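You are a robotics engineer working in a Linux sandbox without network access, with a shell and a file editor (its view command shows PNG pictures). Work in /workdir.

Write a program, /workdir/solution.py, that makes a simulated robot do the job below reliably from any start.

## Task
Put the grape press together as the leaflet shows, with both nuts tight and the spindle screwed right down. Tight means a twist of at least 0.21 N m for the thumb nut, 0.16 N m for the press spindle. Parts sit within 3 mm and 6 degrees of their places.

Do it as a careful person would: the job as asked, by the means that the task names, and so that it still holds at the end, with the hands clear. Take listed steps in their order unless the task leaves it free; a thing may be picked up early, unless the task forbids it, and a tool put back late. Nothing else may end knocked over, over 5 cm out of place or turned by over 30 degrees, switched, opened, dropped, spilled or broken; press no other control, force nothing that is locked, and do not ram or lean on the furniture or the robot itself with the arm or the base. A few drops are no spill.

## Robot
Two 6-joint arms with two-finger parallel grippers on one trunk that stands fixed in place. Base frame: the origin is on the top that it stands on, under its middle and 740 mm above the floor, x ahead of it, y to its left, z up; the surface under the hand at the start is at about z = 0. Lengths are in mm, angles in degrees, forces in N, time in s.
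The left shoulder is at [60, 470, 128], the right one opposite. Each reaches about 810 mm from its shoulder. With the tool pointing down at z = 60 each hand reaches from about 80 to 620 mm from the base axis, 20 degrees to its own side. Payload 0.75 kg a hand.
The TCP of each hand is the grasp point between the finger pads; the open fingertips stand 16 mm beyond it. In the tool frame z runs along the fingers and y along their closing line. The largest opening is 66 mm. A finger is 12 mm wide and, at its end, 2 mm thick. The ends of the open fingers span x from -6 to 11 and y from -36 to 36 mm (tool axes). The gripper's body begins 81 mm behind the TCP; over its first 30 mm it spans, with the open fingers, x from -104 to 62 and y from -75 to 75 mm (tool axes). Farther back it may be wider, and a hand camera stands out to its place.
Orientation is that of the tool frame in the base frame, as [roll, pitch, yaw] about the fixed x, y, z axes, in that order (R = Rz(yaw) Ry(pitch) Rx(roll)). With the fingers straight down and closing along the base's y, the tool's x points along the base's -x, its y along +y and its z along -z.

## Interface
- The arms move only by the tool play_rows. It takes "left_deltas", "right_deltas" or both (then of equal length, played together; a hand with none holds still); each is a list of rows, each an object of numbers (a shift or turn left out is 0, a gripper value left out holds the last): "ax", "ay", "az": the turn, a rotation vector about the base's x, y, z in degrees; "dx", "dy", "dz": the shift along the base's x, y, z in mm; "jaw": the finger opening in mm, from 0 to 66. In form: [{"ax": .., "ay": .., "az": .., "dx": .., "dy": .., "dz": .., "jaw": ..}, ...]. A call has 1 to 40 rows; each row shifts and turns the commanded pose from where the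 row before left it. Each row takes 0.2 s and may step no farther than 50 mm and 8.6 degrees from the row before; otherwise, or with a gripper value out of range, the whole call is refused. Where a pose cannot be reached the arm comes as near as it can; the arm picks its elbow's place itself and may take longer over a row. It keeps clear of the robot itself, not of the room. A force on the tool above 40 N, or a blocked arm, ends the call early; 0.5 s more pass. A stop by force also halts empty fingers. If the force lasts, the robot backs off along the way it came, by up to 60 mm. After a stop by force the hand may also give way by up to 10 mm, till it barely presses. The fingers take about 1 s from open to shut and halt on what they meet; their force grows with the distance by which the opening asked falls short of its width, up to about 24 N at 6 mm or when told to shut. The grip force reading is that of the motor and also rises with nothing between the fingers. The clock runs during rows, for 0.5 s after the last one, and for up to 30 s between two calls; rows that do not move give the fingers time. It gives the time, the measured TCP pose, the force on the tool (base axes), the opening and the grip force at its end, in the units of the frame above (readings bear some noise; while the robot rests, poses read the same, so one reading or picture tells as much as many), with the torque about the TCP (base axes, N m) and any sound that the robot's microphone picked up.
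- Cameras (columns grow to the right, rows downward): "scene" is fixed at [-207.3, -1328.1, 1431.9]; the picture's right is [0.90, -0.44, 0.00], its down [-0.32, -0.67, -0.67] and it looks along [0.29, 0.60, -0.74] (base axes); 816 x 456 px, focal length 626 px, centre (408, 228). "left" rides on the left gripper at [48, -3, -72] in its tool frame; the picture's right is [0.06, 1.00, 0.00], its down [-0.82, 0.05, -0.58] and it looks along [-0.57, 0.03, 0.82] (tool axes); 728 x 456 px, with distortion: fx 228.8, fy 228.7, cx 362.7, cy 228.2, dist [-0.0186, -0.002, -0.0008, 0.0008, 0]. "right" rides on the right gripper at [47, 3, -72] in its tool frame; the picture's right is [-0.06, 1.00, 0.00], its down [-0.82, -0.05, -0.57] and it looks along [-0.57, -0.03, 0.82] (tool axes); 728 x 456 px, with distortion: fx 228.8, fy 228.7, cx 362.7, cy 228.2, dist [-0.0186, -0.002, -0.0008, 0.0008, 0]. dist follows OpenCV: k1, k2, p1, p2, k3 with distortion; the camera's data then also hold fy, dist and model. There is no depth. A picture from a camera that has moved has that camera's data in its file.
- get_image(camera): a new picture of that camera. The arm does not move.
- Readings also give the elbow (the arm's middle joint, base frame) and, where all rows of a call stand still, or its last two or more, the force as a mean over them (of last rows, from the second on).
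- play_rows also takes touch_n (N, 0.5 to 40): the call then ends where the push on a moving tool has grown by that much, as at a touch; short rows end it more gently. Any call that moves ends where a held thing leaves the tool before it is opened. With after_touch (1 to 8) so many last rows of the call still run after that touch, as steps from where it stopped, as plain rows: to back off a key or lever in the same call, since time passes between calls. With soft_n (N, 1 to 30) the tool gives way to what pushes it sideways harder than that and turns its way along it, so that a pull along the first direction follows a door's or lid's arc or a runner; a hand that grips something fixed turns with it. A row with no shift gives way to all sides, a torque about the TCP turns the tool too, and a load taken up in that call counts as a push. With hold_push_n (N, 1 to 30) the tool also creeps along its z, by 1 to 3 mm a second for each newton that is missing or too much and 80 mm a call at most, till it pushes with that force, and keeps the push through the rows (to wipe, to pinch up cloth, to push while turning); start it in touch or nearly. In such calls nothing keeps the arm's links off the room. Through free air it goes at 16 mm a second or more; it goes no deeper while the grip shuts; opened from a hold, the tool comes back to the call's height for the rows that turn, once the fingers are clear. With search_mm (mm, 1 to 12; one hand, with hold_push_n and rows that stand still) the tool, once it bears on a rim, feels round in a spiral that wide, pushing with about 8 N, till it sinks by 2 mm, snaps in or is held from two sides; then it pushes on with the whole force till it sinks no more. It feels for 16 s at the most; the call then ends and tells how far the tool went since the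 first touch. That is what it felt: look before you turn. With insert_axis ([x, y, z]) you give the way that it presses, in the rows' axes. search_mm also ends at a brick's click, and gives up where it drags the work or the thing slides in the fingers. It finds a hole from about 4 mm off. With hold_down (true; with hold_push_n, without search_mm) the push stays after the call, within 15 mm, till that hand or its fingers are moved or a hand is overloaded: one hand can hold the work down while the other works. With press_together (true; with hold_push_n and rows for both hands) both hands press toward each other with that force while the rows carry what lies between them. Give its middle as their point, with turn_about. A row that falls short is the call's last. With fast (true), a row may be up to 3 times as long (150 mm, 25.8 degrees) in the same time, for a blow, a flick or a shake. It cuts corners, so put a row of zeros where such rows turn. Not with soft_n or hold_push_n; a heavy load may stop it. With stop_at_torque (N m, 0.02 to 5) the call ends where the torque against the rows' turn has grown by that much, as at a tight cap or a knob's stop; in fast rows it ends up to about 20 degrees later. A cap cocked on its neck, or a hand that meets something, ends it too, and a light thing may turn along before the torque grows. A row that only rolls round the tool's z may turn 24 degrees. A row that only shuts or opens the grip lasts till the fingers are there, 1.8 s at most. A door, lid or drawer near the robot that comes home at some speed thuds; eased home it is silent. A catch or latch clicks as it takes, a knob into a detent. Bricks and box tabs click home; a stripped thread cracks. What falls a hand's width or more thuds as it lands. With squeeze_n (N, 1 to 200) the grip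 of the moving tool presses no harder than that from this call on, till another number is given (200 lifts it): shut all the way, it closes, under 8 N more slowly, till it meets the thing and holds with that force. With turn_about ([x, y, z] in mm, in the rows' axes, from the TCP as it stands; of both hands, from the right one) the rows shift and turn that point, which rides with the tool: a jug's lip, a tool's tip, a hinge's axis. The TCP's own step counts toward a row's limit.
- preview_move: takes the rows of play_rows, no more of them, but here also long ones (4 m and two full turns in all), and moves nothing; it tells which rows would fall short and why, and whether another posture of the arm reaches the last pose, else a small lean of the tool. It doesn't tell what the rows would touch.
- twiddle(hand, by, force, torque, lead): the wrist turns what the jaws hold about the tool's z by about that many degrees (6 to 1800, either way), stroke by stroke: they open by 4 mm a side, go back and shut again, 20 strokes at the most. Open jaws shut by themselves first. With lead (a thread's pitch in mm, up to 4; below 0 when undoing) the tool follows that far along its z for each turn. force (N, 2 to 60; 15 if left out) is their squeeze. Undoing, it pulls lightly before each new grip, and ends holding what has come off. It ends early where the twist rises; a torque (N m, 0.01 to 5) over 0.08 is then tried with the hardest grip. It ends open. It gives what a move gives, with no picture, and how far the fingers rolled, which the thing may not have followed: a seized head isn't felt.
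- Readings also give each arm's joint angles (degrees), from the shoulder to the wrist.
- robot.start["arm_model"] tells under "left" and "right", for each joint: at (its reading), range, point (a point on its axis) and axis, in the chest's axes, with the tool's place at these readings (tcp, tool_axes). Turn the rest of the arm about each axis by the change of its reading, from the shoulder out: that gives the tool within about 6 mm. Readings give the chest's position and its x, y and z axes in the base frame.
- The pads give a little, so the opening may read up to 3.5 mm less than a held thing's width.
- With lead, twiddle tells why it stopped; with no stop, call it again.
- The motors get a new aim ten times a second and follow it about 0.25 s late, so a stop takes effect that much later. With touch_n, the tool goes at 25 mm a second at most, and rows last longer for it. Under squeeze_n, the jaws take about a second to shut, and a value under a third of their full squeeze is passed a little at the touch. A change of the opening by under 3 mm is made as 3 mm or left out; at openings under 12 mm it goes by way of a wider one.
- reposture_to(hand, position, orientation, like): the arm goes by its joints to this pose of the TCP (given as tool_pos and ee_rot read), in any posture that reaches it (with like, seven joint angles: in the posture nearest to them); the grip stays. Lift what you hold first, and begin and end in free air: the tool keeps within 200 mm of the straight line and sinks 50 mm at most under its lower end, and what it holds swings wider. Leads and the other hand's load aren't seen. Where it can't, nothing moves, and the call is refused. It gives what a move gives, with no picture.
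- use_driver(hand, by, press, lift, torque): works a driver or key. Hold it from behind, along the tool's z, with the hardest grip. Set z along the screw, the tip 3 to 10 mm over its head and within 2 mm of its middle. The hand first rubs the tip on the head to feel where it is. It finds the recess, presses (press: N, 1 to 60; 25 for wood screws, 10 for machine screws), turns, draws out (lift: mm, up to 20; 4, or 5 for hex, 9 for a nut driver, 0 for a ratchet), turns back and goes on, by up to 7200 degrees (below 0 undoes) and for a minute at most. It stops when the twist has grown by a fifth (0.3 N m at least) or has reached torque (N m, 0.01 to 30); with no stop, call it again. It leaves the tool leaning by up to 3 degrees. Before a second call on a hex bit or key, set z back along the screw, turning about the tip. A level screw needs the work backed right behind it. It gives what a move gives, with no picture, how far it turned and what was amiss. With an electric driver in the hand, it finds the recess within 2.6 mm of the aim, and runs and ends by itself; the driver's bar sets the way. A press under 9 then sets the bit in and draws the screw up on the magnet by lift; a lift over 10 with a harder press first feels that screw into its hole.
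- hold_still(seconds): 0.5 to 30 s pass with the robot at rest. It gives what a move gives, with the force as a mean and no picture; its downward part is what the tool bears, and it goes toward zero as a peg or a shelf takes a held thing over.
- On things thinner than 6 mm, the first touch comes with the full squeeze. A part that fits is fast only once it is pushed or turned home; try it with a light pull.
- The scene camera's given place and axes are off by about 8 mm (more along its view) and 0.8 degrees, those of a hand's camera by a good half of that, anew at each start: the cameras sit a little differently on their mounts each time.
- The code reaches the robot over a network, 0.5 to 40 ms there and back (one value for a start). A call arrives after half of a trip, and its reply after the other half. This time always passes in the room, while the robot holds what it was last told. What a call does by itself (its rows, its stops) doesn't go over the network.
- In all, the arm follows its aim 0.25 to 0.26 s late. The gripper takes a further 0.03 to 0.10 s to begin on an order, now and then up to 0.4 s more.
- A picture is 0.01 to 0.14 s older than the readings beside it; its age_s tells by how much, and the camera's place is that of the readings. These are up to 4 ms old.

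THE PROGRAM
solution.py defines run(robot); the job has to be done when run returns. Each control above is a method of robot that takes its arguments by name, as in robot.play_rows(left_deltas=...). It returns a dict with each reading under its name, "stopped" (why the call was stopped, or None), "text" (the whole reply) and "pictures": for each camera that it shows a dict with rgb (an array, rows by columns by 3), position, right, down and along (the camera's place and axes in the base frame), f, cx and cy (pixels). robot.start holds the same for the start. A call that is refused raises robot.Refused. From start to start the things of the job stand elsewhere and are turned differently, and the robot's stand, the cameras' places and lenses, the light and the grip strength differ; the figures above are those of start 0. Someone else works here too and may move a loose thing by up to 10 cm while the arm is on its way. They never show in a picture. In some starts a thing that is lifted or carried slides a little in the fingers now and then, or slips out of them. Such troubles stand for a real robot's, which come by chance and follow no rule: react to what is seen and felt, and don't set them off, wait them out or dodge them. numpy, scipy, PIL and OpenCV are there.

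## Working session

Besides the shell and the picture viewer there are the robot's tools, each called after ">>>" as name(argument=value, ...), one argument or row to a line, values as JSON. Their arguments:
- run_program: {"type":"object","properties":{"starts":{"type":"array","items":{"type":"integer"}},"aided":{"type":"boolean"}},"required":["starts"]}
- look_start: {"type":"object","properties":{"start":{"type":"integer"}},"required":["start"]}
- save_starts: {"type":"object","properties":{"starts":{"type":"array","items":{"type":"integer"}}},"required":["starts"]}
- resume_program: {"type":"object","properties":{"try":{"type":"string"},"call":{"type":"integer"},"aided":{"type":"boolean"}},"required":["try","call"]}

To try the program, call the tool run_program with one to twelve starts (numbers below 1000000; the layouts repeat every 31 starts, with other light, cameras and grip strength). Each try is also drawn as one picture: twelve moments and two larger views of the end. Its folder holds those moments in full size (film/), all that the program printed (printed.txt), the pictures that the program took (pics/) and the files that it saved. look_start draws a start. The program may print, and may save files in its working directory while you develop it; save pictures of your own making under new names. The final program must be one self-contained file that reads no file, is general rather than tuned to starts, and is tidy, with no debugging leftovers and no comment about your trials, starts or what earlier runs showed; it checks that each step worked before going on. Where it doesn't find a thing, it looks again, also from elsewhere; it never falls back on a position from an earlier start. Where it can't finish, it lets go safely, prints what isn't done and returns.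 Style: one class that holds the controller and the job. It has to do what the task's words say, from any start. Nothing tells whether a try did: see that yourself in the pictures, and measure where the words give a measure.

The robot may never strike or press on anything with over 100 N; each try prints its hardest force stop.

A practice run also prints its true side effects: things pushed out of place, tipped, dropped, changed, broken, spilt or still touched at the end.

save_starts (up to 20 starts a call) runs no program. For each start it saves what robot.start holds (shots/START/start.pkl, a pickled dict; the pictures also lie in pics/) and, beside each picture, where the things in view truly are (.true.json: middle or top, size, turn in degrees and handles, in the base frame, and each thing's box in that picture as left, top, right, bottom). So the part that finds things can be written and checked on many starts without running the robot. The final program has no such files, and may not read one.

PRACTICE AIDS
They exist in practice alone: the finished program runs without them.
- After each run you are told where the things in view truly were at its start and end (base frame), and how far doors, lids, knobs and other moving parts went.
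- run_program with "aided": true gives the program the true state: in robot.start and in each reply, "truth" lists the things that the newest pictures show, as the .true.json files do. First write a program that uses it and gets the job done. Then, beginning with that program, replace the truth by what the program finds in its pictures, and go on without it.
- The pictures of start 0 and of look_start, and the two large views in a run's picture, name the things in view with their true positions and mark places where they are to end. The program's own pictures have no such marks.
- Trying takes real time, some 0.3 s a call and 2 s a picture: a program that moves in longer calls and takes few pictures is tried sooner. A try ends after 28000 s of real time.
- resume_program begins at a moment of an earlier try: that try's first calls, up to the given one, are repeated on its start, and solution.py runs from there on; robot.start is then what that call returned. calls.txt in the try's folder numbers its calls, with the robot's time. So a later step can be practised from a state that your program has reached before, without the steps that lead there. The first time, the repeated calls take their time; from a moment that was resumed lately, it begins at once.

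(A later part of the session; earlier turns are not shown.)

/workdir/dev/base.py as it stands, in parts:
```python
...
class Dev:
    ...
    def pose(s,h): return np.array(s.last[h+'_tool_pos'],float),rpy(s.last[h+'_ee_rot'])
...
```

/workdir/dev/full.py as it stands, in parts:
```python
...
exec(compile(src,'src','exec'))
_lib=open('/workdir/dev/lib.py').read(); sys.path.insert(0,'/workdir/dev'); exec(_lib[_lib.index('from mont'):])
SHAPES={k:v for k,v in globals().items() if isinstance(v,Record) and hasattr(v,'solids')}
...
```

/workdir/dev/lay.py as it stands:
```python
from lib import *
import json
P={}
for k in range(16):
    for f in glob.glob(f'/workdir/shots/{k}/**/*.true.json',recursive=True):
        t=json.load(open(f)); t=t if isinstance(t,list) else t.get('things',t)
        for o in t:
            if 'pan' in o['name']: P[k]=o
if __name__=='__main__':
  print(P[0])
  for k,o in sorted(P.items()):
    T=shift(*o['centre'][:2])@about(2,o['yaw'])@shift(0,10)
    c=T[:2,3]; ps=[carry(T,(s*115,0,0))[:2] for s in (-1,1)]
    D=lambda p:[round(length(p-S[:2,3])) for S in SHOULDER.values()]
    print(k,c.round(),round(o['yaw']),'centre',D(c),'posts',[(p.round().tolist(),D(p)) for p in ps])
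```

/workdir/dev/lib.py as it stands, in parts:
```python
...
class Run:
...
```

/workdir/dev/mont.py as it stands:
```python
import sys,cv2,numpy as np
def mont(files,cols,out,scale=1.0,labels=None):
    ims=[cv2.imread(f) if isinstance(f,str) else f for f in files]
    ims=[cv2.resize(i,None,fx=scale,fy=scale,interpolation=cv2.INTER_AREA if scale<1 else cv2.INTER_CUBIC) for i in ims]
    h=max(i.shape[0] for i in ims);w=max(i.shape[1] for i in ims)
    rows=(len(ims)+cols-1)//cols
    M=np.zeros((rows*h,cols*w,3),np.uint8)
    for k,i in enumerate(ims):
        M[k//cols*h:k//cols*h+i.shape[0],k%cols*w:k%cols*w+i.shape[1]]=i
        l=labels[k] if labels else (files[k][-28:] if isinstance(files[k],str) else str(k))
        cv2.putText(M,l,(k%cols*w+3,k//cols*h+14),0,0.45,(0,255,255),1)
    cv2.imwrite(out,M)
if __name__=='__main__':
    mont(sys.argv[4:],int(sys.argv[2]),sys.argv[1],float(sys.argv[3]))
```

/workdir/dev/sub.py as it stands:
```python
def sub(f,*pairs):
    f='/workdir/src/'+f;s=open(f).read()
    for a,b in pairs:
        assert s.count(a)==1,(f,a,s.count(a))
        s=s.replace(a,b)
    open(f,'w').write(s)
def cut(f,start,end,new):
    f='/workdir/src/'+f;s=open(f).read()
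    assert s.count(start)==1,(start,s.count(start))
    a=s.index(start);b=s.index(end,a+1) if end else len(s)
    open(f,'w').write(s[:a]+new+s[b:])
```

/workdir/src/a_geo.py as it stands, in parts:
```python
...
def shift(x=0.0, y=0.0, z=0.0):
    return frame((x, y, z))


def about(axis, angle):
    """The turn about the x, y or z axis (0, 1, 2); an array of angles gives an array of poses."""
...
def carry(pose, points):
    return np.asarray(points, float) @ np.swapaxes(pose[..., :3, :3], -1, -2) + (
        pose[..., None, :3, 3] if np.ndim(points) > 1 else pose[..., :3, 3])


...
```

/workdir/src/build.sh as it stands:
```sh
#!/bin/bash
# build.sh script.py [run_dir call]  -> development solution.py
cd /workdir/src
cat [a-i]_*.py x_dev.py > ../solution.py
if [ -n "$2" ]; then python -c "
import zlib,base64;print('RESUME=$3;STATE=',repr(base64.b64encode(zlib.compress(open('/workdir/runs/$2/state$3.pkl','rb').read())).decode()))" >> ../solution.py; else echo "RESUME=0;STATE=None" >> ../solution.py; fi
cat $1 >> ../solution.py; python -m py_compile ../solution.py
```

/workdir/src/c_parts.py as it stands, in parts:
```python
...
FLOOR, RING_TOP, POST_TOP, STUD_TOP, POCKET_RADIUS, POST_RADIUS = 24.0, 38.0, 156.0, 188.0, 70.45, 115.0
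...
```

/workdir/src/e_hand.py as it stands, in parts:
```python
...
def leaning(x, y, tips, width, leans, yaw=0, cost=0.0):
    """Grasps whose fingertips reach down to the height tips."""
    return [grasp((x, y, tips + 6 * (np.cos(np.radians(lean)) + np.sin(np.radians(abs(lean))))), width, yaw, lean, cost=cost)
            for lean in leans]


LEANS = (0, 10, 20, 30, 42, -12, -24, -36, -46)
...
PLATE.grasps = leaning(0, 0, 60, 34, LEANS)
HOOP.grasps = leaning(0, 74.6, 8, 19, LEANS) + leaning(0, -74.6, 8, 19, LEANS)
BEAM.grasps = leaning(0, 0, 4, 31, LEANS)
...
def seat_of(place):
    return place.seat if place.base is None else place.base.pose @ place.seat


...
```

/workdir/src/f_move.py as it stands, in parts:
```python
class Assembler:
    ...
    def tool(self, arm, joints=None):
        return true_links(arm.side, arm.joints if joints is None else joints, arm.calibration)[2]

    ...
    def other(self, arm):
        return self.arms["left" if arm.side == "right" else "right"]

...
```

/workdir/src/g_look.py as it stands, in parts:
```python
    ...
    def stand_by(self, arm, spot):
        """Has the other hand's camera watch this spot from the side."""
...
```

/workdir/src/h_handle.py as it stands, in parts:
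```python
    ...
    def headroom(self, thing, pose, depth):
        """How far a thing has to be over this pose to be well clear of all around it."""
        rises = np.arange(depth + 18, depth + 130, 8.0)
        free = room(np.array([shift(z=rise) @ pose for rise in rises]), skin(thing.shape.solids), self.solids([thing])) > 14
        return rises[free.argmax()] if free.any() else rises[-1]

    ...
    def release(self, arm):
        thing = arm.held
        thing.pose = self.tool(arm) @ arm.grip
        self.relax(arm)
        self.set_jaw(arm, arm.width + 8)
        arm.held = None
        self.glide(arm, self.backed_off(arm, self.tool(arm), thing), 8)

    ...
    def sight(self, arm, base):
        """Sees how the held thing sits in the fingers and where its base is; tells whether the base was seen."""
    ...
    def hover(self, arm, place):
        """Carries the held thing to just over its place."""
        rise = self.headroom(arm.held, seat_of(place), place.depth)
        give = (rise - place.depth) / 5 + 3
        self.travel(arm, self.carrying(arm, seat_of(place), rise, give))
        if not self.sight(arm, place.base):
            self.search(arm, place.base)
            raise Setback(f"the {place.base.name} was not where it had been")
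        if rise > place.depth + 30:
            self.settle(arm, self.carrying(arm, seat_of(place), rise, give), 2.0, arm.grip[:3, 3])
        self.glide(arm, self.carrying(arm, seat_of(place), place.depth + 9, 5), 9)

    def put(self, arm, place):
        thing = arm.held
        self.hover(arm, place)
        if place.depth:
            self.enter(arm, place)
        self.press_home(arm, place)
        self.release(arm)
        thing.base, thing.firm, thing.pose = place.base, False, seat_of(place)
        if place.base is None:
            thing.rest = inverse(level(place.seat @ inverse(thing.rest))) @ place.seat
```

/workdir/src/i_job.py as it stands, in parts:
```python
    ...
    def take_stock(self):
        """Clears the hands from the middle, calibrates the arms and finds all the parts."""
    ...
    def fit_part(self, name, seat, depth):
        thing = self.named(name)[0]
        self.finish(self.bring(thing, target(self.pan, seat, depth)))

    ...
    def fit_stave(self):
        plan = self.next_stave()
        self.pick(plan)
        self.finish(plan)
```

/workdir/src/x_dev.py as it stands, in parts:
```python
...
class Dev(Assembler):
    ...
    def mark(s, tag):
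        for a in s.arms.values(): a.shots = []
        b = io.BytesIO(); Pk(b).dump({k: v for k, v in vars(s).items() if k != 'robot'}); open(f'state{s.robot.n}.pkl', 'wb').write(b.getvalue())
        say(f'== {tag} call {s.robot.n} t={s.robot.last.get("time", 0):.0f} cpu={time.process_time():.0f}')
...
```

View /workdir/runs/016_start0/film.png

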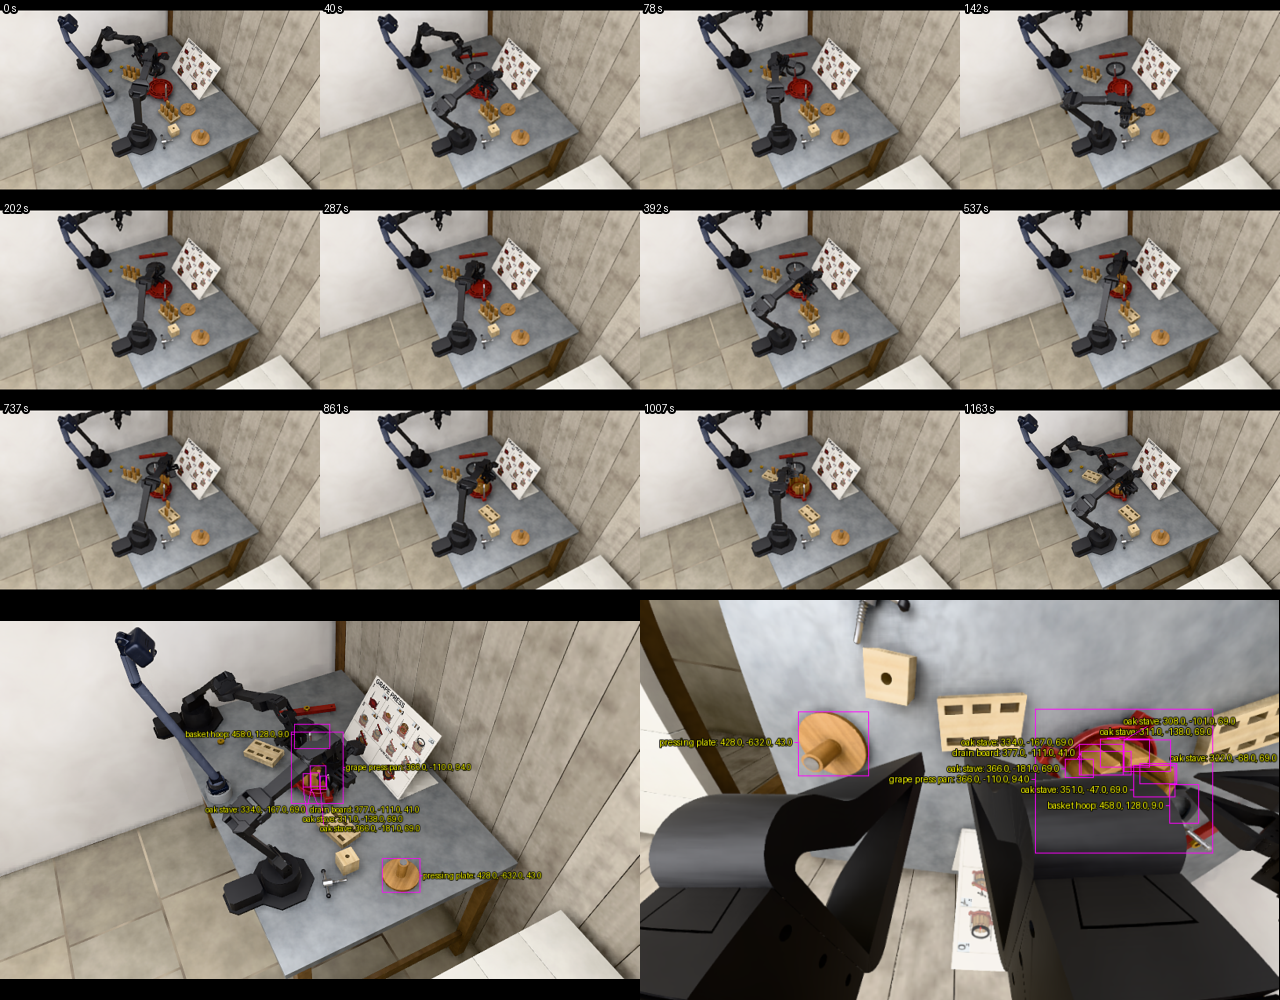

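```bash
cd /workdir/src
python - <<'E'
import sys; sys.path.insert(0,'/workdir/dev')
from sub import *
sub('h_handle.py',('''        if not self.sight(arm, place.base):
            self.search''','''        if seat_of(place)[2, 3] > 50:
            arm.held.pose = self.tool(arm) @ arm.grip
            self.stand_by(arm, carry(seat_of(place), (0, 0, place.depth)))
        if not self.sight(arm, place.base):
            self.search'''),
('''        self.release(arm)
''','''        self.release(arm)
        self.other(arm).watching = False
'''),
('np.arange(depth + 18, depth + 130, 8.0)','np.arange(depth + 22, depth + 130, 8.0)'))
sub('e_hand.py',('leaning(0, 74.6, 8, 19, LEANS) + leaning(0, -74.6, 8, 19, LEANS)','leaning(0, 74.6, 9.5, 19, LEANS) + leaning(0, -74.6, 9.5, 19, LEANS)'))
E
cat > s1.py <<'E'
def script(d):
    d.take_stock(); d.mark('stock'); CUR.n = 1
    quick = abs(d.pan.pose[1, 3] + 115) < 15 and abs(d.pan.pose[0, 3] - 382) < 15
    d.fit_part('drain board', shift(z=FLOOR), 14); d.mark('drain')
    if not quick:
        for k in range(12): d.fit_stave(); d.mark('stave')
        d.fit_part('hoop', shift(z=100) @ about(2, 15), 14); d.mark('hoop')
    d.fit_part('pressing plate', shift(z=57.3), 10 if quick else 61); d.mark('plate')
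    d.fit_part('beam', shift(z=POST_TOP), STUD_TOP - POST_TOP); d.mark('beam')
E
./build.sh s1.py; cd ../dev; python lay.py | cut -c1-150
```

```text
{'name': 'grape press pan', 'centre': [370.0, -117.0, 94.0], 'size': [262.0, 222.0, 188.0], 'yaw': -95.0, 'tilt': 0, 'foot_top_z': [0.0, 188.0], 'box'
0 [ 380. -118.] -95 centre [669, 476] posts [([390.0, -3.0], [577, 572]), ([370.0, -232.0], [768, 391])]
1 [ 364. -124.] 82 centre [667, 461] posts [([348.0, -237.0], [764, 370]), ([380.0, -10.0], [577, 561])]
2 [288.  31.] -175 centre [495, 550] posts [([402.0, 41.0], [549, 615]), ([173.0, 21.0], [463, 504])]
3 [308.  71.] 179 centre [470, 595] posts [([423.0, 69.0], [541, 650]), ([193.0, 73.0], [419, 559])]
4 [391.   4.] -11 centre [572, 578] posts [([278.0, 26.0], [495, 542]), ([504.0, -18.0], [660, 633])]
5 [400.  91.] 175 centre [509, 656] posts [([515.0, 81.0], [598, 714]), ([286.0, 101.0], [432, 614])]
6 [287. -53.] 12 centre [570, 475] posts [([174.0, -77.0], [559, 409]), ([399.0, -29.0], [604, 556])]
7 [ 423. -108.] 87 centre [683, 512] posts [([417.0, -223.0], [780, 434]), ([429.0, 6.0], [593, 603])]
8 [ 424. -126.] 88 centre [698, 501] posts [([420.0, -241.0], [797, 427]), ([428.0, -11.0], [605, 589])]
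9 [ 299. -155.] -179 centre [669, 396] posts [([414.0, -153.0], [717, 475]), ([184.0, -157.0], [639, 337])]
10 [384.  39.] -90 centre [539, 603] posts [([384.0, 154.0], [453, 703]), ([384.0, -76.0], [635, 510])]
11 [331.  77.] 172 centre [477, 610] posts [([444.0, 61.0], [561, 656]), ([217.0, 93.0], [408, 585])]
12 [341. -66.] -5 centre [605, 492] posts [([226.0, -56.0], [552, 446]), ([455.0, -76.0], [674, 558])]
13 [357. -37.] -91 centre [588, 525] posts [([359.0, 78.0], [493, 624]), ([355.0, -152.0], [689, 434])]
14 [324. -14.] -168 centre [551, 527] posts [([437.0, 10.0], [594, 610]), ([212.0, -38.0], [530, 458])]
15 [ 266. -112.] -10 centre [617, 413] posts [([152.0, -92.0], [570, 389]), ([379.0, -132.0], [681, 465])]
```

>>> run_program(
  starts=[0,1],
  aided=true,
)

```text
start 0: the program ran to its end; ended at 212 s after 93 calls; force stops 0; side effects: none; picture: runs/022_start0/film.png
truly, at the start (base frame, mm): grape press pan middle [370.0, -117.0, 94.0], turned -95.0 degrees; drain board middle [478.0, -384.0, 17.0], turned 18.0 degrees; oak stave middle [191.0, 150.0, 51.0], turned -55.0 degrees; oak stave middle [218.0, 112.0, 51.0], turned -55.0 degrees; oak stave middle [244.0, 75.0, 51.0], turned -55.0 degrees; oak stave middle [235.0, 181.0, 51.0], turned -55.0 degrees; oak stave middle [262.0, 143.0, 51.0], turned -55.0 degrees; oak stave middle [288.0, 106.0, 51.0], turned -55.0 degrees; oak stave middle [293.0, -326.0, 51.0], turned -78.0 degrees; oak stave middle [303.0, -370.0, 51.0], turned -78.0 degrees; oak stave middle [313.0, -415.0, 51.0], turned -78.0 degrees; oak stave middle [346.0, -314.0, 51.0], turned -78.0 degrees; oak stave middle [356.0, -359.0, 51.0], turned -78.0 degrees; oak stave middle [366.0,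 -404.0, 51.0], turned -78.0 degrees; basket hoop middle [458.0, 128.0, 9.0], turned -90.0 degrees; pressing plate middle [428.0, -632.0, 43.0], turned 34.0 degrees
truly, at the end (base frame, mm): grape press pan middle [370.0, -117.0, 94.0], turned -95.0 degrees; drain board middle [475.0, -448.0, 17.0], turned 16.0 degrees; oak stave middle [191.0, 150.0, 51.0], turned -55.0 degrees; oak stave middle [218.0, 112.0, 51.0], turned -55.0 degrees; oak stave middle [244.0, 75.0, 51.0], turned -55.0 degrees; oak stave middle [235.0, 181.0, 51.0], turned -55.0 degrees; oak stave middle [262.0, 143.0, 51.0], turned -55.0 degrees; oak stave middle [288.0, 106.0, 51.0], turned -55.0 degrees; oak stave middle [293.0, -326.0, 51.0], turned -78.0 degrees; oak stave middle [303.0, -370.0, 51.0], turned -78.0 degrees; oak stave middle [313.0, -415.0, 51.0], turned -78.0 degrees; oak stave middle [346.0, -314.0, 51.0], turned -78.0 degrees; oak stave middle [356.0, -359.0, 51.0], turned -78.0 degrees; oak stave middle [366.0, -404.0, 51.0], turned -78.0 degrees; basket hoop middle [458.0, 128.0, 9.0], turned -90.0 degrees; pressing plate middle [428.0, -632.0, 43.0], turned 34.0 degrees
FAILED 93 Setback('the grip on the drain board failed')

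start 1: the program ran to its end; ended at 285 s after 128 calls; force stops 0; side effects: none; picture: runs/022_start1/film.png
truly, at the start (base frame, mm): grape press pan middle [374.0, -125.0, 94.0], turned 82.0 degrees; drain board middle [425.0, -418.0, 17.0], turned 122.0 degrees; oak stave middle [193.0, 156.0, 51.0], turned -75.0 degrees; oak stave middle [205.0, 112.0, 51.0], turned -75.0 degrees; oak stave middle [217.0, 67.0, 51.0], turned -75.0 degrees; oak stave middle [245.0, 170.0, 51.0], turned -75.0 degrees; oak stave middle [257.0, 126.0, 51.0], turned -75.0 degrees; oak stave middle [269.0, 82.0, 51.0], turned -75.0 degrees; oak stave middle [243.0, -315.0, 51.0], turned -87.0 degrees; oak stave middle [245.0, -361.0, 51.0], turned -87.0 degrees; oak stave middle [248.0, -407.0, 51.0], turned -87.0 degrees; oak stave middle [297.0, -312.0, 51.0], turned -87.0 degrees; oak stave middle [299.0, -358.0, 51.0], turned -87.0 degrees; oak stave middle [302.0, -404.0, 51.0], turned -87.0 degrees; basket hoop middle [458.0, 133.0, 9.0], turned 9.0 degrees; pressing plate middle [458.0, -614.0, 43.0], turned -178.0 degrees
truly, at the end (base frame, mm): grape press pan middle [374.0, -125.0, 94.0], turned 82.0 degrees; drain board middle [416.0, -418.0, 17.0], turned 110.0 degrees; oak stave middle [193.0, 156.0, 51.0], turned -75.0 degrees; oak stave middle [205.0, 112.0, 51.0], turned -75.0 degrees; oak stave middle [217.0, 67.0, 51.0], turned -75.0 degrees; oak stave middle [245.0, 170.0, 51.0], turned -75.0 degrees; oak stave middle [257.0, 126.0, 51.0], turned -75.0 degrees; oak stave middle [269.0, 82.0, 51.0], turned -75.0 degrees; oak stave middle [243.0, -315.0, 51.0], turned -87.0 degrees; oak stave middle [245.0, -361.0, 51.0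], turned -87.0 degrees; oak stave middle [248.0, -407.0, 51.0], turned -87.0 degrees; oak stave middle [297.0, -312.0, 51.0], turned -87.0 degrees; oak stave middle [299.0, -358.0, 51.0], turned -87.0 degrees; oak stave middle [302.0, -404.0, 51.0], turned -87.0 degrees; basket hoop middle [458.0, 133.0, 9.0], turned 9.0 degrees; pressing plate middle [458.0, -614.0, 43.0], turned -178.0 degrees
FAILED 128 Setback('the arm was stopped on its way')
```

```bash
cd /workdir/runs/; for s in 0 1; do grep -v '^  File\|^    [a-z]*\.\|^Trace' 022_start$s/log.txt | tail -42 | cut -c1-250; tail -12 022_start$s/trace.txt | cut -c1-200; done
```

```text
1 reposture_to  | 
3 reposture_to  | 
== stock call 82 t=195 cpu=79
82 pick drain board right at [ 481.5 -386.8   -0.7] w 17 tilt 2 cost 0.1 to [ 387.3 -118.3   24. ]
    fit 85 group 0.81/0.89 d [-0.1  0.5 -0.9  1.2 -0.  -0.6] at [ 481.4 -386.3   -0.9]
    script(d)
    ~~~~~~^^^
    ~~~~~~~~~~^^^^^^^^^^^^^^^^^^^^^^^^^^^^^^^^^^^
                ~~~~~~~~~~^^^^^^^^^^^^^^^^^^^^^^^^^^^^^^^^^^^^^^
    ~~~~~~~~~^^^^^^
    super().pick(p); say(s.robot.n, '  gap', p.arm.gap)
    ~~~~~~~~~~~~^^^
    raise Setback(f"the grip on the {thing.name} failed")
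<run_path>.Setback: the grip on the drain board failed

== end call 93 t=212 cpu=80
79 play_ l 12 d [-247.3  -51.1 -161.5    6.     9.2  -29.8] p [212.2 275.1 193.2] q [ 49.9 -19.3 116.6   2.6  84.8   2.1] F [4.4, -4.5, 2.5] T [0.15, 0.11, -0.05] g 66.0 0.0 
81 play_ l 6 d [-98.2 -35.5  -7.1   9.4   5.1 -25. ] p [113.7 241.3 187.7] q [ 74.4 -14.7 114.4   2.7  92.5   2.1] F [-1.6, 5.8, -3.2] T [-0.14, -0.16, 0.0] g 66.0 0.1 
83 play_ l 11 d [167.1 180.4 114.   -7.1  -7.   60. ] p [280.9 417.  296.5] q [ 11.5 -21.7  98.8   2.3 105.7  -0.5] F [0.9, -0.9, -4.8] T [-0.11, -0.14, 0.01] g 66.0 0.1 
84 play_ r 12 d [ 223.2   37.2 -179.6    1.9    0.6   -0.5] p [ 503.5 -383.1  117.4] q [10.3 21.3 82.   1.9 78.  -5.4] F [-9.5, -0.6, -1.3] T [-0.09, 0.26, 0.01] g 66.0 0.1 
86 play_ r 1 d [0 0 0 0 0 0] p [ 504.3 -383.   117.4] q [10.2 21.3 82.   1.9 77.8 -5.5] F [-6.7, -0.9, 1.1] T [-0.12, 0.27, 0.03] g 35.0 0.0 
87 play_ r 5 d [-26.3  -2.5 -51.9  -0.5  -1.8  -0.5] p [ 480.3 -387.9   55.1] q [10.4 20.6 95.8  1.6 64.2 -4.9] F [10.7, 1.6, -1.4] T [-0.01, 0.29, 0.02] g 35.0 0.0 
88 play_ r 1 d [ 0.   0.4  2.   0.1 -0.3  0.1] p [ 480.3 -386.6   56.7] q [10.6 20.2 96.   1.4 63.8 -4.6] F [11.2, 1.7, 0.0] T [-0.04, 0.28, 0.0] g 35.0 0.1 
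89 play_ r 6 d [ -1.3   0.9 -38.5  -0.4   1.7   0.1] p [ 480.9 -385.2   32.8] q [10.9 22.4 97.6  1.2 60.  -4.2] F [1.4, 0.6, 3.9] T [-0.01, 0.3, -0.03] g 35.0 0.1 
90 play_ r 1 d [ 3.8 -0.1  8.4  0.1 -1.1 -0.3] p [ 480.8 -384.9   32.7] q [10.9 22.5 97.6  1.3 60.  -4.2] F [-5.2, -1.0, -1.6] T [-0.03, -0.18, 0.0] g 35.0 0.1 
91 play_ r 1 d [0 0 0 0 0 0] p [ 481.3 -384.8   32.8] q [10.9 22.4 97.6  1.2 59.9 -4.2] F [0.7, 0.1, 0.3] T [0.03, 0.25, 0.0] g 0.0 18.7 
92 play_ r 1 d [0 0 0 0 0 0] p [ 481.2 -384.7   32.8] q [10.9 22.4 97.6  1.3 59.9 -4.3] F [-3.8, 0.7, -1.0] T [-0.03, -0.19, 0.01] g 27.1 0.0 
93 play_ r 5 d [ 1.3 -2.3 34.   0.2 -1.1 -0.3] p [ 480.1 -386.4   56.5] q [10.8 20.2 96.   1.1 63.9 -3.9] F [-0.5, 0.1, -5.7] T [0.09, -0.28, -0.02] g 27.1 0.0 
1 reposture_to  | 
3 reposture_to  | 
== stock call 116 t=267 cpu=99
116 pick drain board right at [ 433.  -413.9   -0.4] w 17 tilt 2 cost 0.1 to [ 367.3 -119.9   24. ]
    fit 119 group 0.80/0.90 d [ 0.2 -0.   0.1  0.9 -0.3 -0.4] at [ 433.2 -413.9    0.1]
127   gap 16.8
128 play_rows stopped in row 6 (right hand): the held thing left the tool; the commanded pose is now the | stopped in row 6 (right hand): the held thing left the tool; the commanded pose is now the measured one
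    script(d)
    ~~~~~~^^^
    ~~~~~~~~~~^^^^^^^^^^^^^^^^^^^^^^^^^^^^^^^^^^^
    ~~~~~~~~~~~^^^^^^^^^^^^^^^^^^^^^^^^^^^^^^^^^^^^^^^^^^^^^^^^^^
    ~~~~~~~~^^^^^^^^^^^^^^^^^^^^^^
    ~~~~~~~~~~^^^^^^^^^^^^
    ~~~~~~~~~~~^^^^^^^^^^^^^^^^^^^^^^^^^^^^^^^^^^^^^^^^^^^^^^^^^^^^^
    raise Setback("the arm was stopped on its way")
<run_path>.Setback: the arm was stopped on its way

== end call 128 t=285 cpu=100
115 play_ l 12 d [ 48.4  60.7   3.7  -0.2 -12.4 -67.9] p [177.2 228.4 196. ] q [ 66.3 -17.7 114.7  -3.   81.5  -2.1] F [2.6, -8.9, 2.7] T [-0.01, 0.09, 0.06] g 66.1 0.1 
117 play_ l 11 d [120.2 190.8 106.6  -0.4  -0.3  50.4] p [301.1 419.6 297.6] q [ 14.4 -20.8  97.8  -3.2 101.7  -5.2] F [-0.9, -1.0, -5.6] T [-0.04, -0.2, -0.05] g 66.1 0.1 
118 play_ r 10 d [ 177.     6.6 -184.4    2.2    1.    -3.8] p [ 454.1 -419.   119.4] q [ 6.4 11.3 96.4  2.1 73.9 -3.2] F [-5.3, -0.8, 1.0] T [-0.06, 0.25, 0.06] g 66.1 0.0 
120 play_ r 1 d [0 0 0 0 0 0] p [ 454.7 -418.5  118.6] q [ 6.3 11.5 96.4  2.3 73.8 -3.3] F [-5.7, 0.2, -0.1] T [-0.12, 0.2, 0.0] g 35.0 0.1 
121 play_ r 5 d [-26.6   1.3 -52.8  -1.1  -1.5   0. ] p [ 429.4 -419.    60. ] q [  7.3  11.4 108.8   1.2  60.9  -2.2] F [9.5, 0.6, 0.0] T [0.01, 0.22, 0.01] g 35.0 0.1 
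122 play_ r 1 d [-0.3 -3.2 -0.6 -0.   0.1 -0.5] p [ 428.2 -420.5   58.1] q [  7.3  11.3 109.2   0.9  60.6  -1.8] F [7.4, 1.6, -0.4] T [-0.06, 0.11, 0.02] g 35.0 0.2 
123 play_ r 6 d [ -1.8   2.9 -34.7  -0.2   1.4   0.4] p [ 428.3 -419.2   34.2] q [  7.4  13.7 111.2   1.1  56.1  -1.8] F [2.4, -0.5, 3.8] T [-0.06, 0.22, 0.03] g 35.0 0.1 
124 play_ r 1 d [-0.6 -2.5 -0.7 -0.   0.2 -0.4] p [ 427.4 -419.2   32.5] q [  7.4  13.8 111.4   1.1  56.   -1.8] F [0.4, 1.3, 3.4] T [-0.06, 0.03, -0.01] g 35.0 0.0 
125 play_ r 1 d [ 3.3  2.2  6.5  0.1 -1.2  0.1] p [ 427.5 -419.3   32.1] q [  7.4  13.9 111.4   1.1  55.9  -1.8] F [3.2, 0.2, 0.4] T [0.04, 0.2, 0.02] g 35.0 0.0 
126 play_ r 1 d [0 0 0 0 0 0] p [ 427.7 -419.3   32.1] q [  7.4  13.9 111.4   1.   55.8  -1.7] F [2.4, -0.6, 0.8] T [0.04, 0.26, 0.02] g 16.8 33.9 
127 play_ r 5 d [ 2.1  0.4 27.7  0.2 -1.   0.1] p [ 426.5 -419.6   50.6] q [  7.4  12.1 109.9   0.9  59.7  -1.6] F [-1.2, -0.2, -7.3] T [0.06, -0.21, -0.03] g 16.8 32.8 
128 play_ r 32 d [-64.2 293.6  29.  -10.1  -4.   42.1] p [ 414.  -419.8  128.2] q [  7.4   0.1 109.5   1.2  66.2  -1.8] F [2.6, 1.2, 2.2] T [-0.1, 0.1, 0.0] g 0.0 26.4 STOP
```

```bash
cd /workdir/runs/; python - <<'E'
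import pickle,glob
for r in('021_start0','022_start0'):
    M,F=pickle.load(open(r+'/meta.pkl','rb'));seen={}
    for n,m in M.items():
        for o in m['truth'] or []:
            seen.setdefault(o['name'],o)
    for o in seen.values(): print({k:v for k,v in o.items() if k!='box'})
    print()
E
grep -c get_image 022_start1/calls.txt; python ../dev/mont.py ../tmp/a.png 4 0.6 $(ls 022_start1/v*.png | sort -V | tail -24)
```

```text
{'name': 'grape press pan', 'centre': [366.0, -110.0, 94.0], 'size': [262.0, 222.0, 188.0], 'yaw': -99.0, 'tilt': 0, 'foot_top_z': [0.0, 188.0]}
{'name': 'drain board', 'centre': [377.0, -113.0, 41.0], 'size': [113.0, 113.0, 34.0], 'yaw': 64.0, 'tilt': 0, 'foot_top_z': [24.0, 58.0]}
{'name': 'oak stave', 'centre': [295.0, -70.0, 46.0], 'size': [28.0, 12.0, 90.0], 'yaw': -42.0, 'tilt': 90, 'foot_top_z': [40.0, 52.0]}
{'name': 'basket hoop', 'centre': [458.0, 128.0, 9.0], 'size': [168.0, 168.0, 18.0], 'yaw': -90.0, 'tilt': 0, 'foot_top_z': [0.0, 18.0]}
{'name': 'pressing plate', 'centre': [428.0, -632.0, 43.0], 'size': [125.0, 125.0, 85.0], 'yaw': 34.0, 'tilt': 0, 'foot_top_z': [0.0, 85.0]}
{'name': 'press crossbar', 'centre': [519.0, 301.0, 14.0], 'size': [264.0, 32.0, 28.0], 'yaw': 165.0, 'tilt': 0, 'foot_top_z': [0.0, 28.0]}
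{'name': 'thumb nut', 'centre': [102.0, 281.0, 7.0], 'size': [30.0, 30.0, 14.0], 'yaw': -124.0, 'tilt': 0, 'foot_top_z': [0.0, 14.0]}
{'name': 'press spindle', 'centre': [215.0, -560.0, 14.0], 'size': [112.0, 27.0, 82.0], 'yaw': -106.0, 'tilt': 90, 'foot_top_z': [0.0, 27.0]}
{'name': 'stave holder', 'centre': [239.0, 127.0, 13.0], 'size': [144.0, 90.0, 26.0], 'yaw': -55.0, 'tilt': 0, 'foot_top_z': [0.0, 26.0]}
{'name': 'spindle holder', 'centre': [285.0, -515.0, 30.0], 'size': [60.0, 60.0, 60.0], 'yaw': -90.0, 'tilt': 0, 'foot_top_z': [0.0, 60.0]}

{'name': 'grape press pan', 'centre': [370.0, -117.0, 94.0], 'size': [262.0, 222.0, 188.0], 'yaw': -95.0, 'tilt': 0, 'foot_top_z': [0.0, 188.0]}
{'name': 'drain board', 'centre': [478.0, -384.0, 17.0], 'size': [113.0, 113.0, 34.0], 'yaw': 18.0, 'tilt': 0, 'foot_top_z': [0.0, 34.0]}
{'name': 'oak stave', 'centre': [191.0, 150.0, 51.0], 'size': [28.0, 12.0, 90.0], 'yaw': -55.0, 'tilt': 0, 'foot_top_z': [6.0, 96.0]}
{'name': 'basket hoop', 'centre': [458.0, 128.0, 9.0], 'size': [168.0, 168.0, 18.0], 'yaw': -90.0, 'tilt': 0, 'foot_top_z': [0.0, 18.0]}
{'name': 'pressing plate', 'centre': [428.0, -632.0, 43.0], 'size': [125.0, 125.0, 85.0], 'yaw': 34.0, 'tilt': 0, 'foot_top_z': [0.0, 85.0]}

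53
```

View /workdir/tmp/a.png

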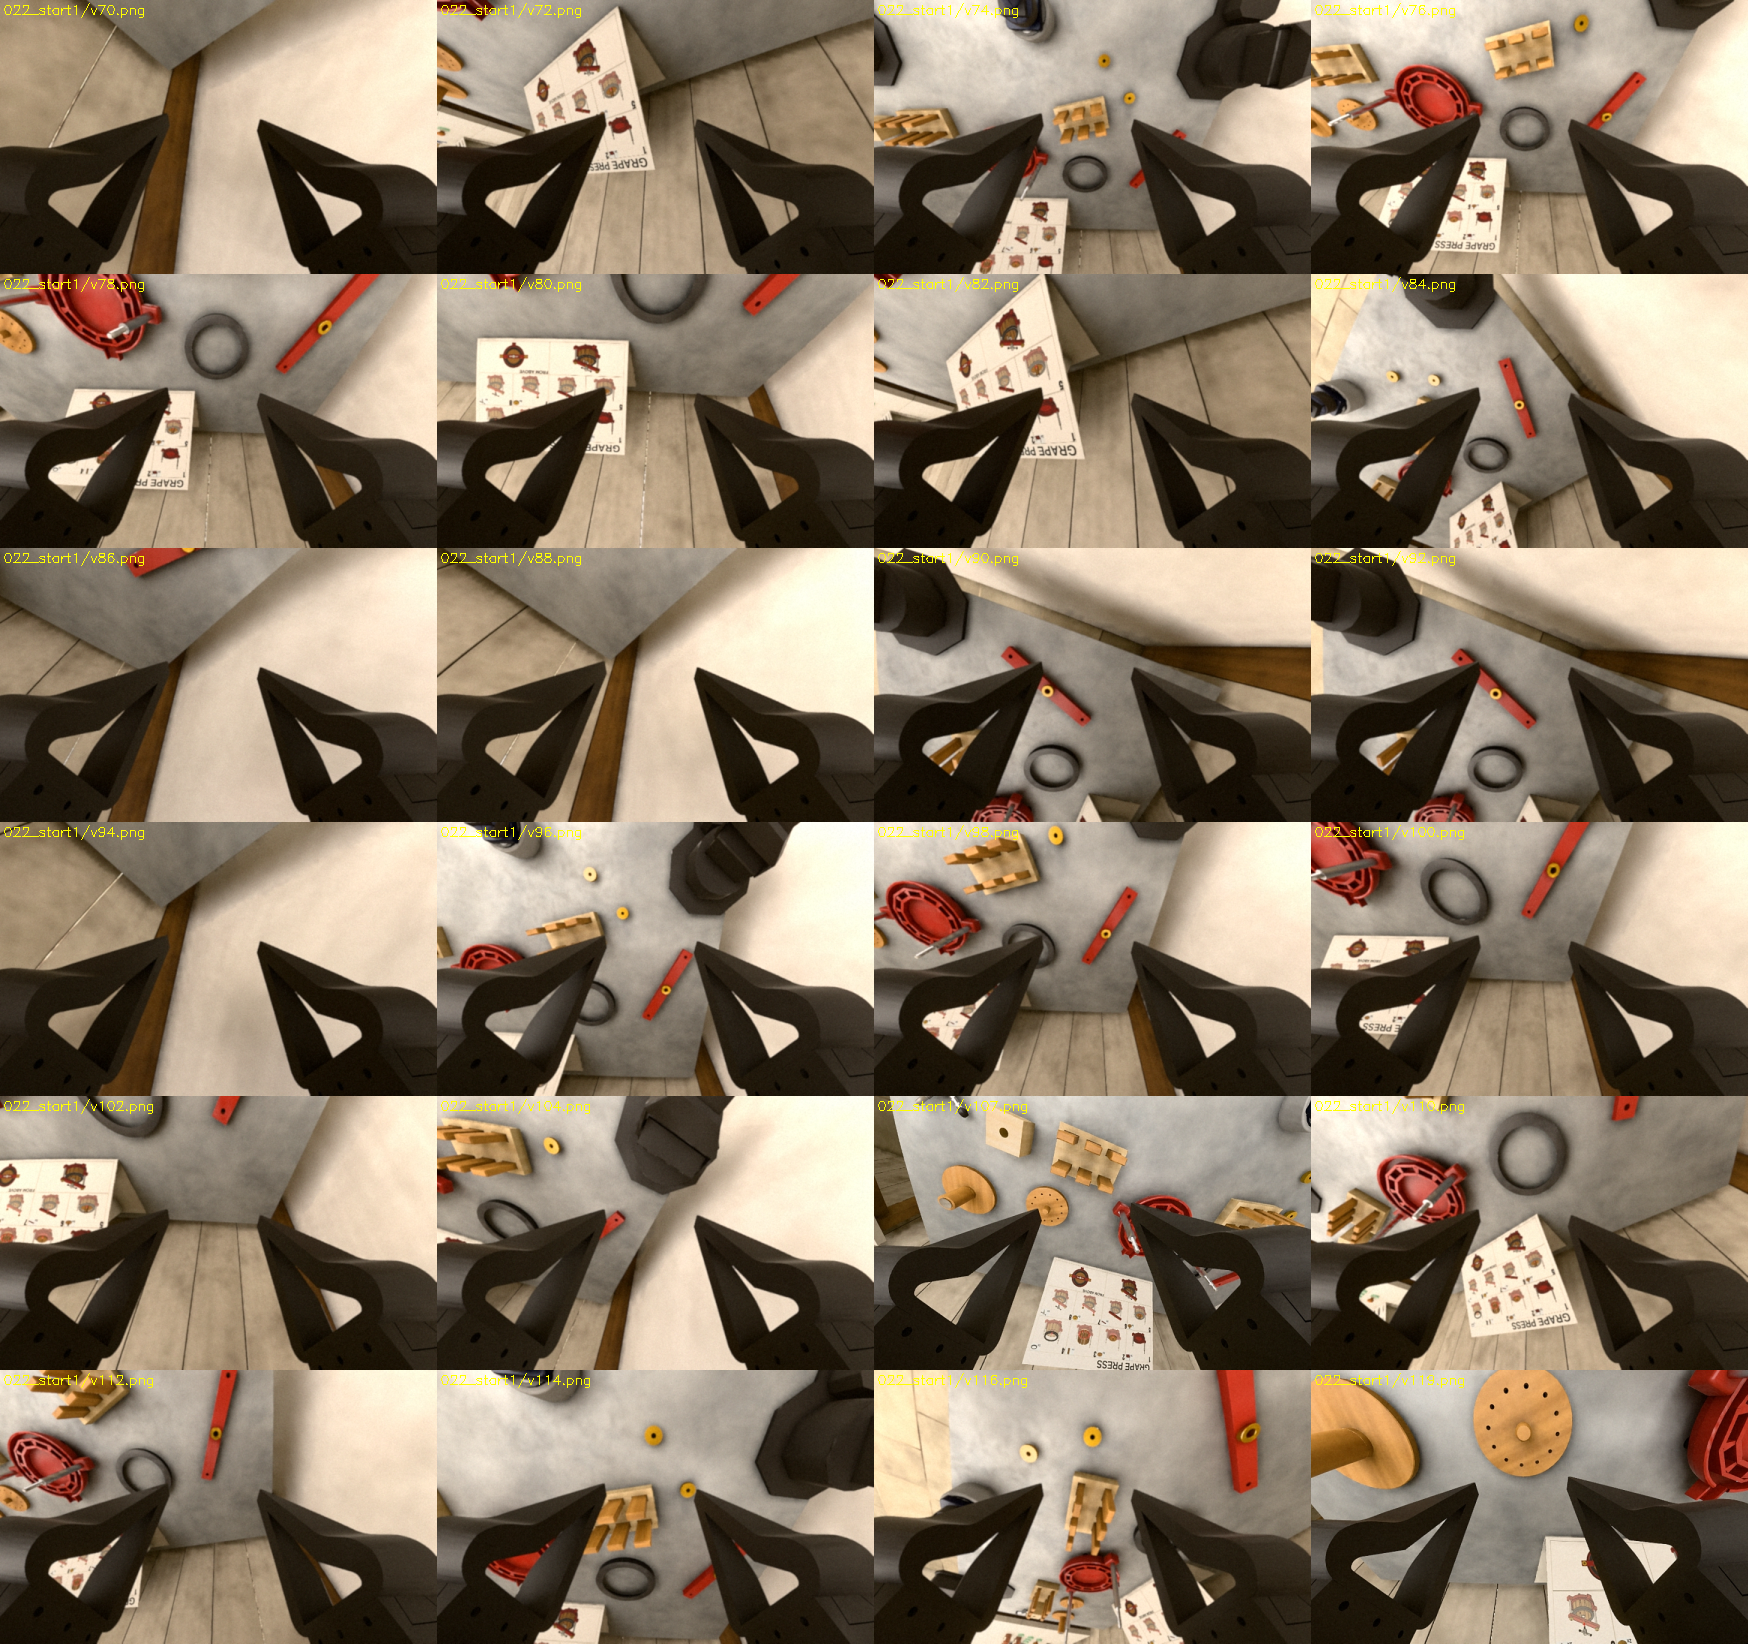

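```bash
cd /workdir/dev; cat > t.py <<'E'
from lib import *
R=Run('022_start1')
best={}
for f in R.fits:
    if f[2] in('FULL_RACK','PAN','HOOP','BEAM','NUT','DRAIN','PLATE','BLOCK','LYING_SPINDLE') and f[5]>best.get((f[2],f[0]),(0,))[0]: best[f[2],f[0]]=(f[5],f[4][:3,3])
for k,v in sorted(best.items()):
    if v[0]>.4: print(k,R.meta[k[1]]['side'][0],round(v[0],2),v[1].round())
E
python t.py | column -c 200
```

```text
bash: column: command not found
Exception ignored on flushing sys.stdout:
BrokenPipeError: [Errno 32] Broken pipe
```

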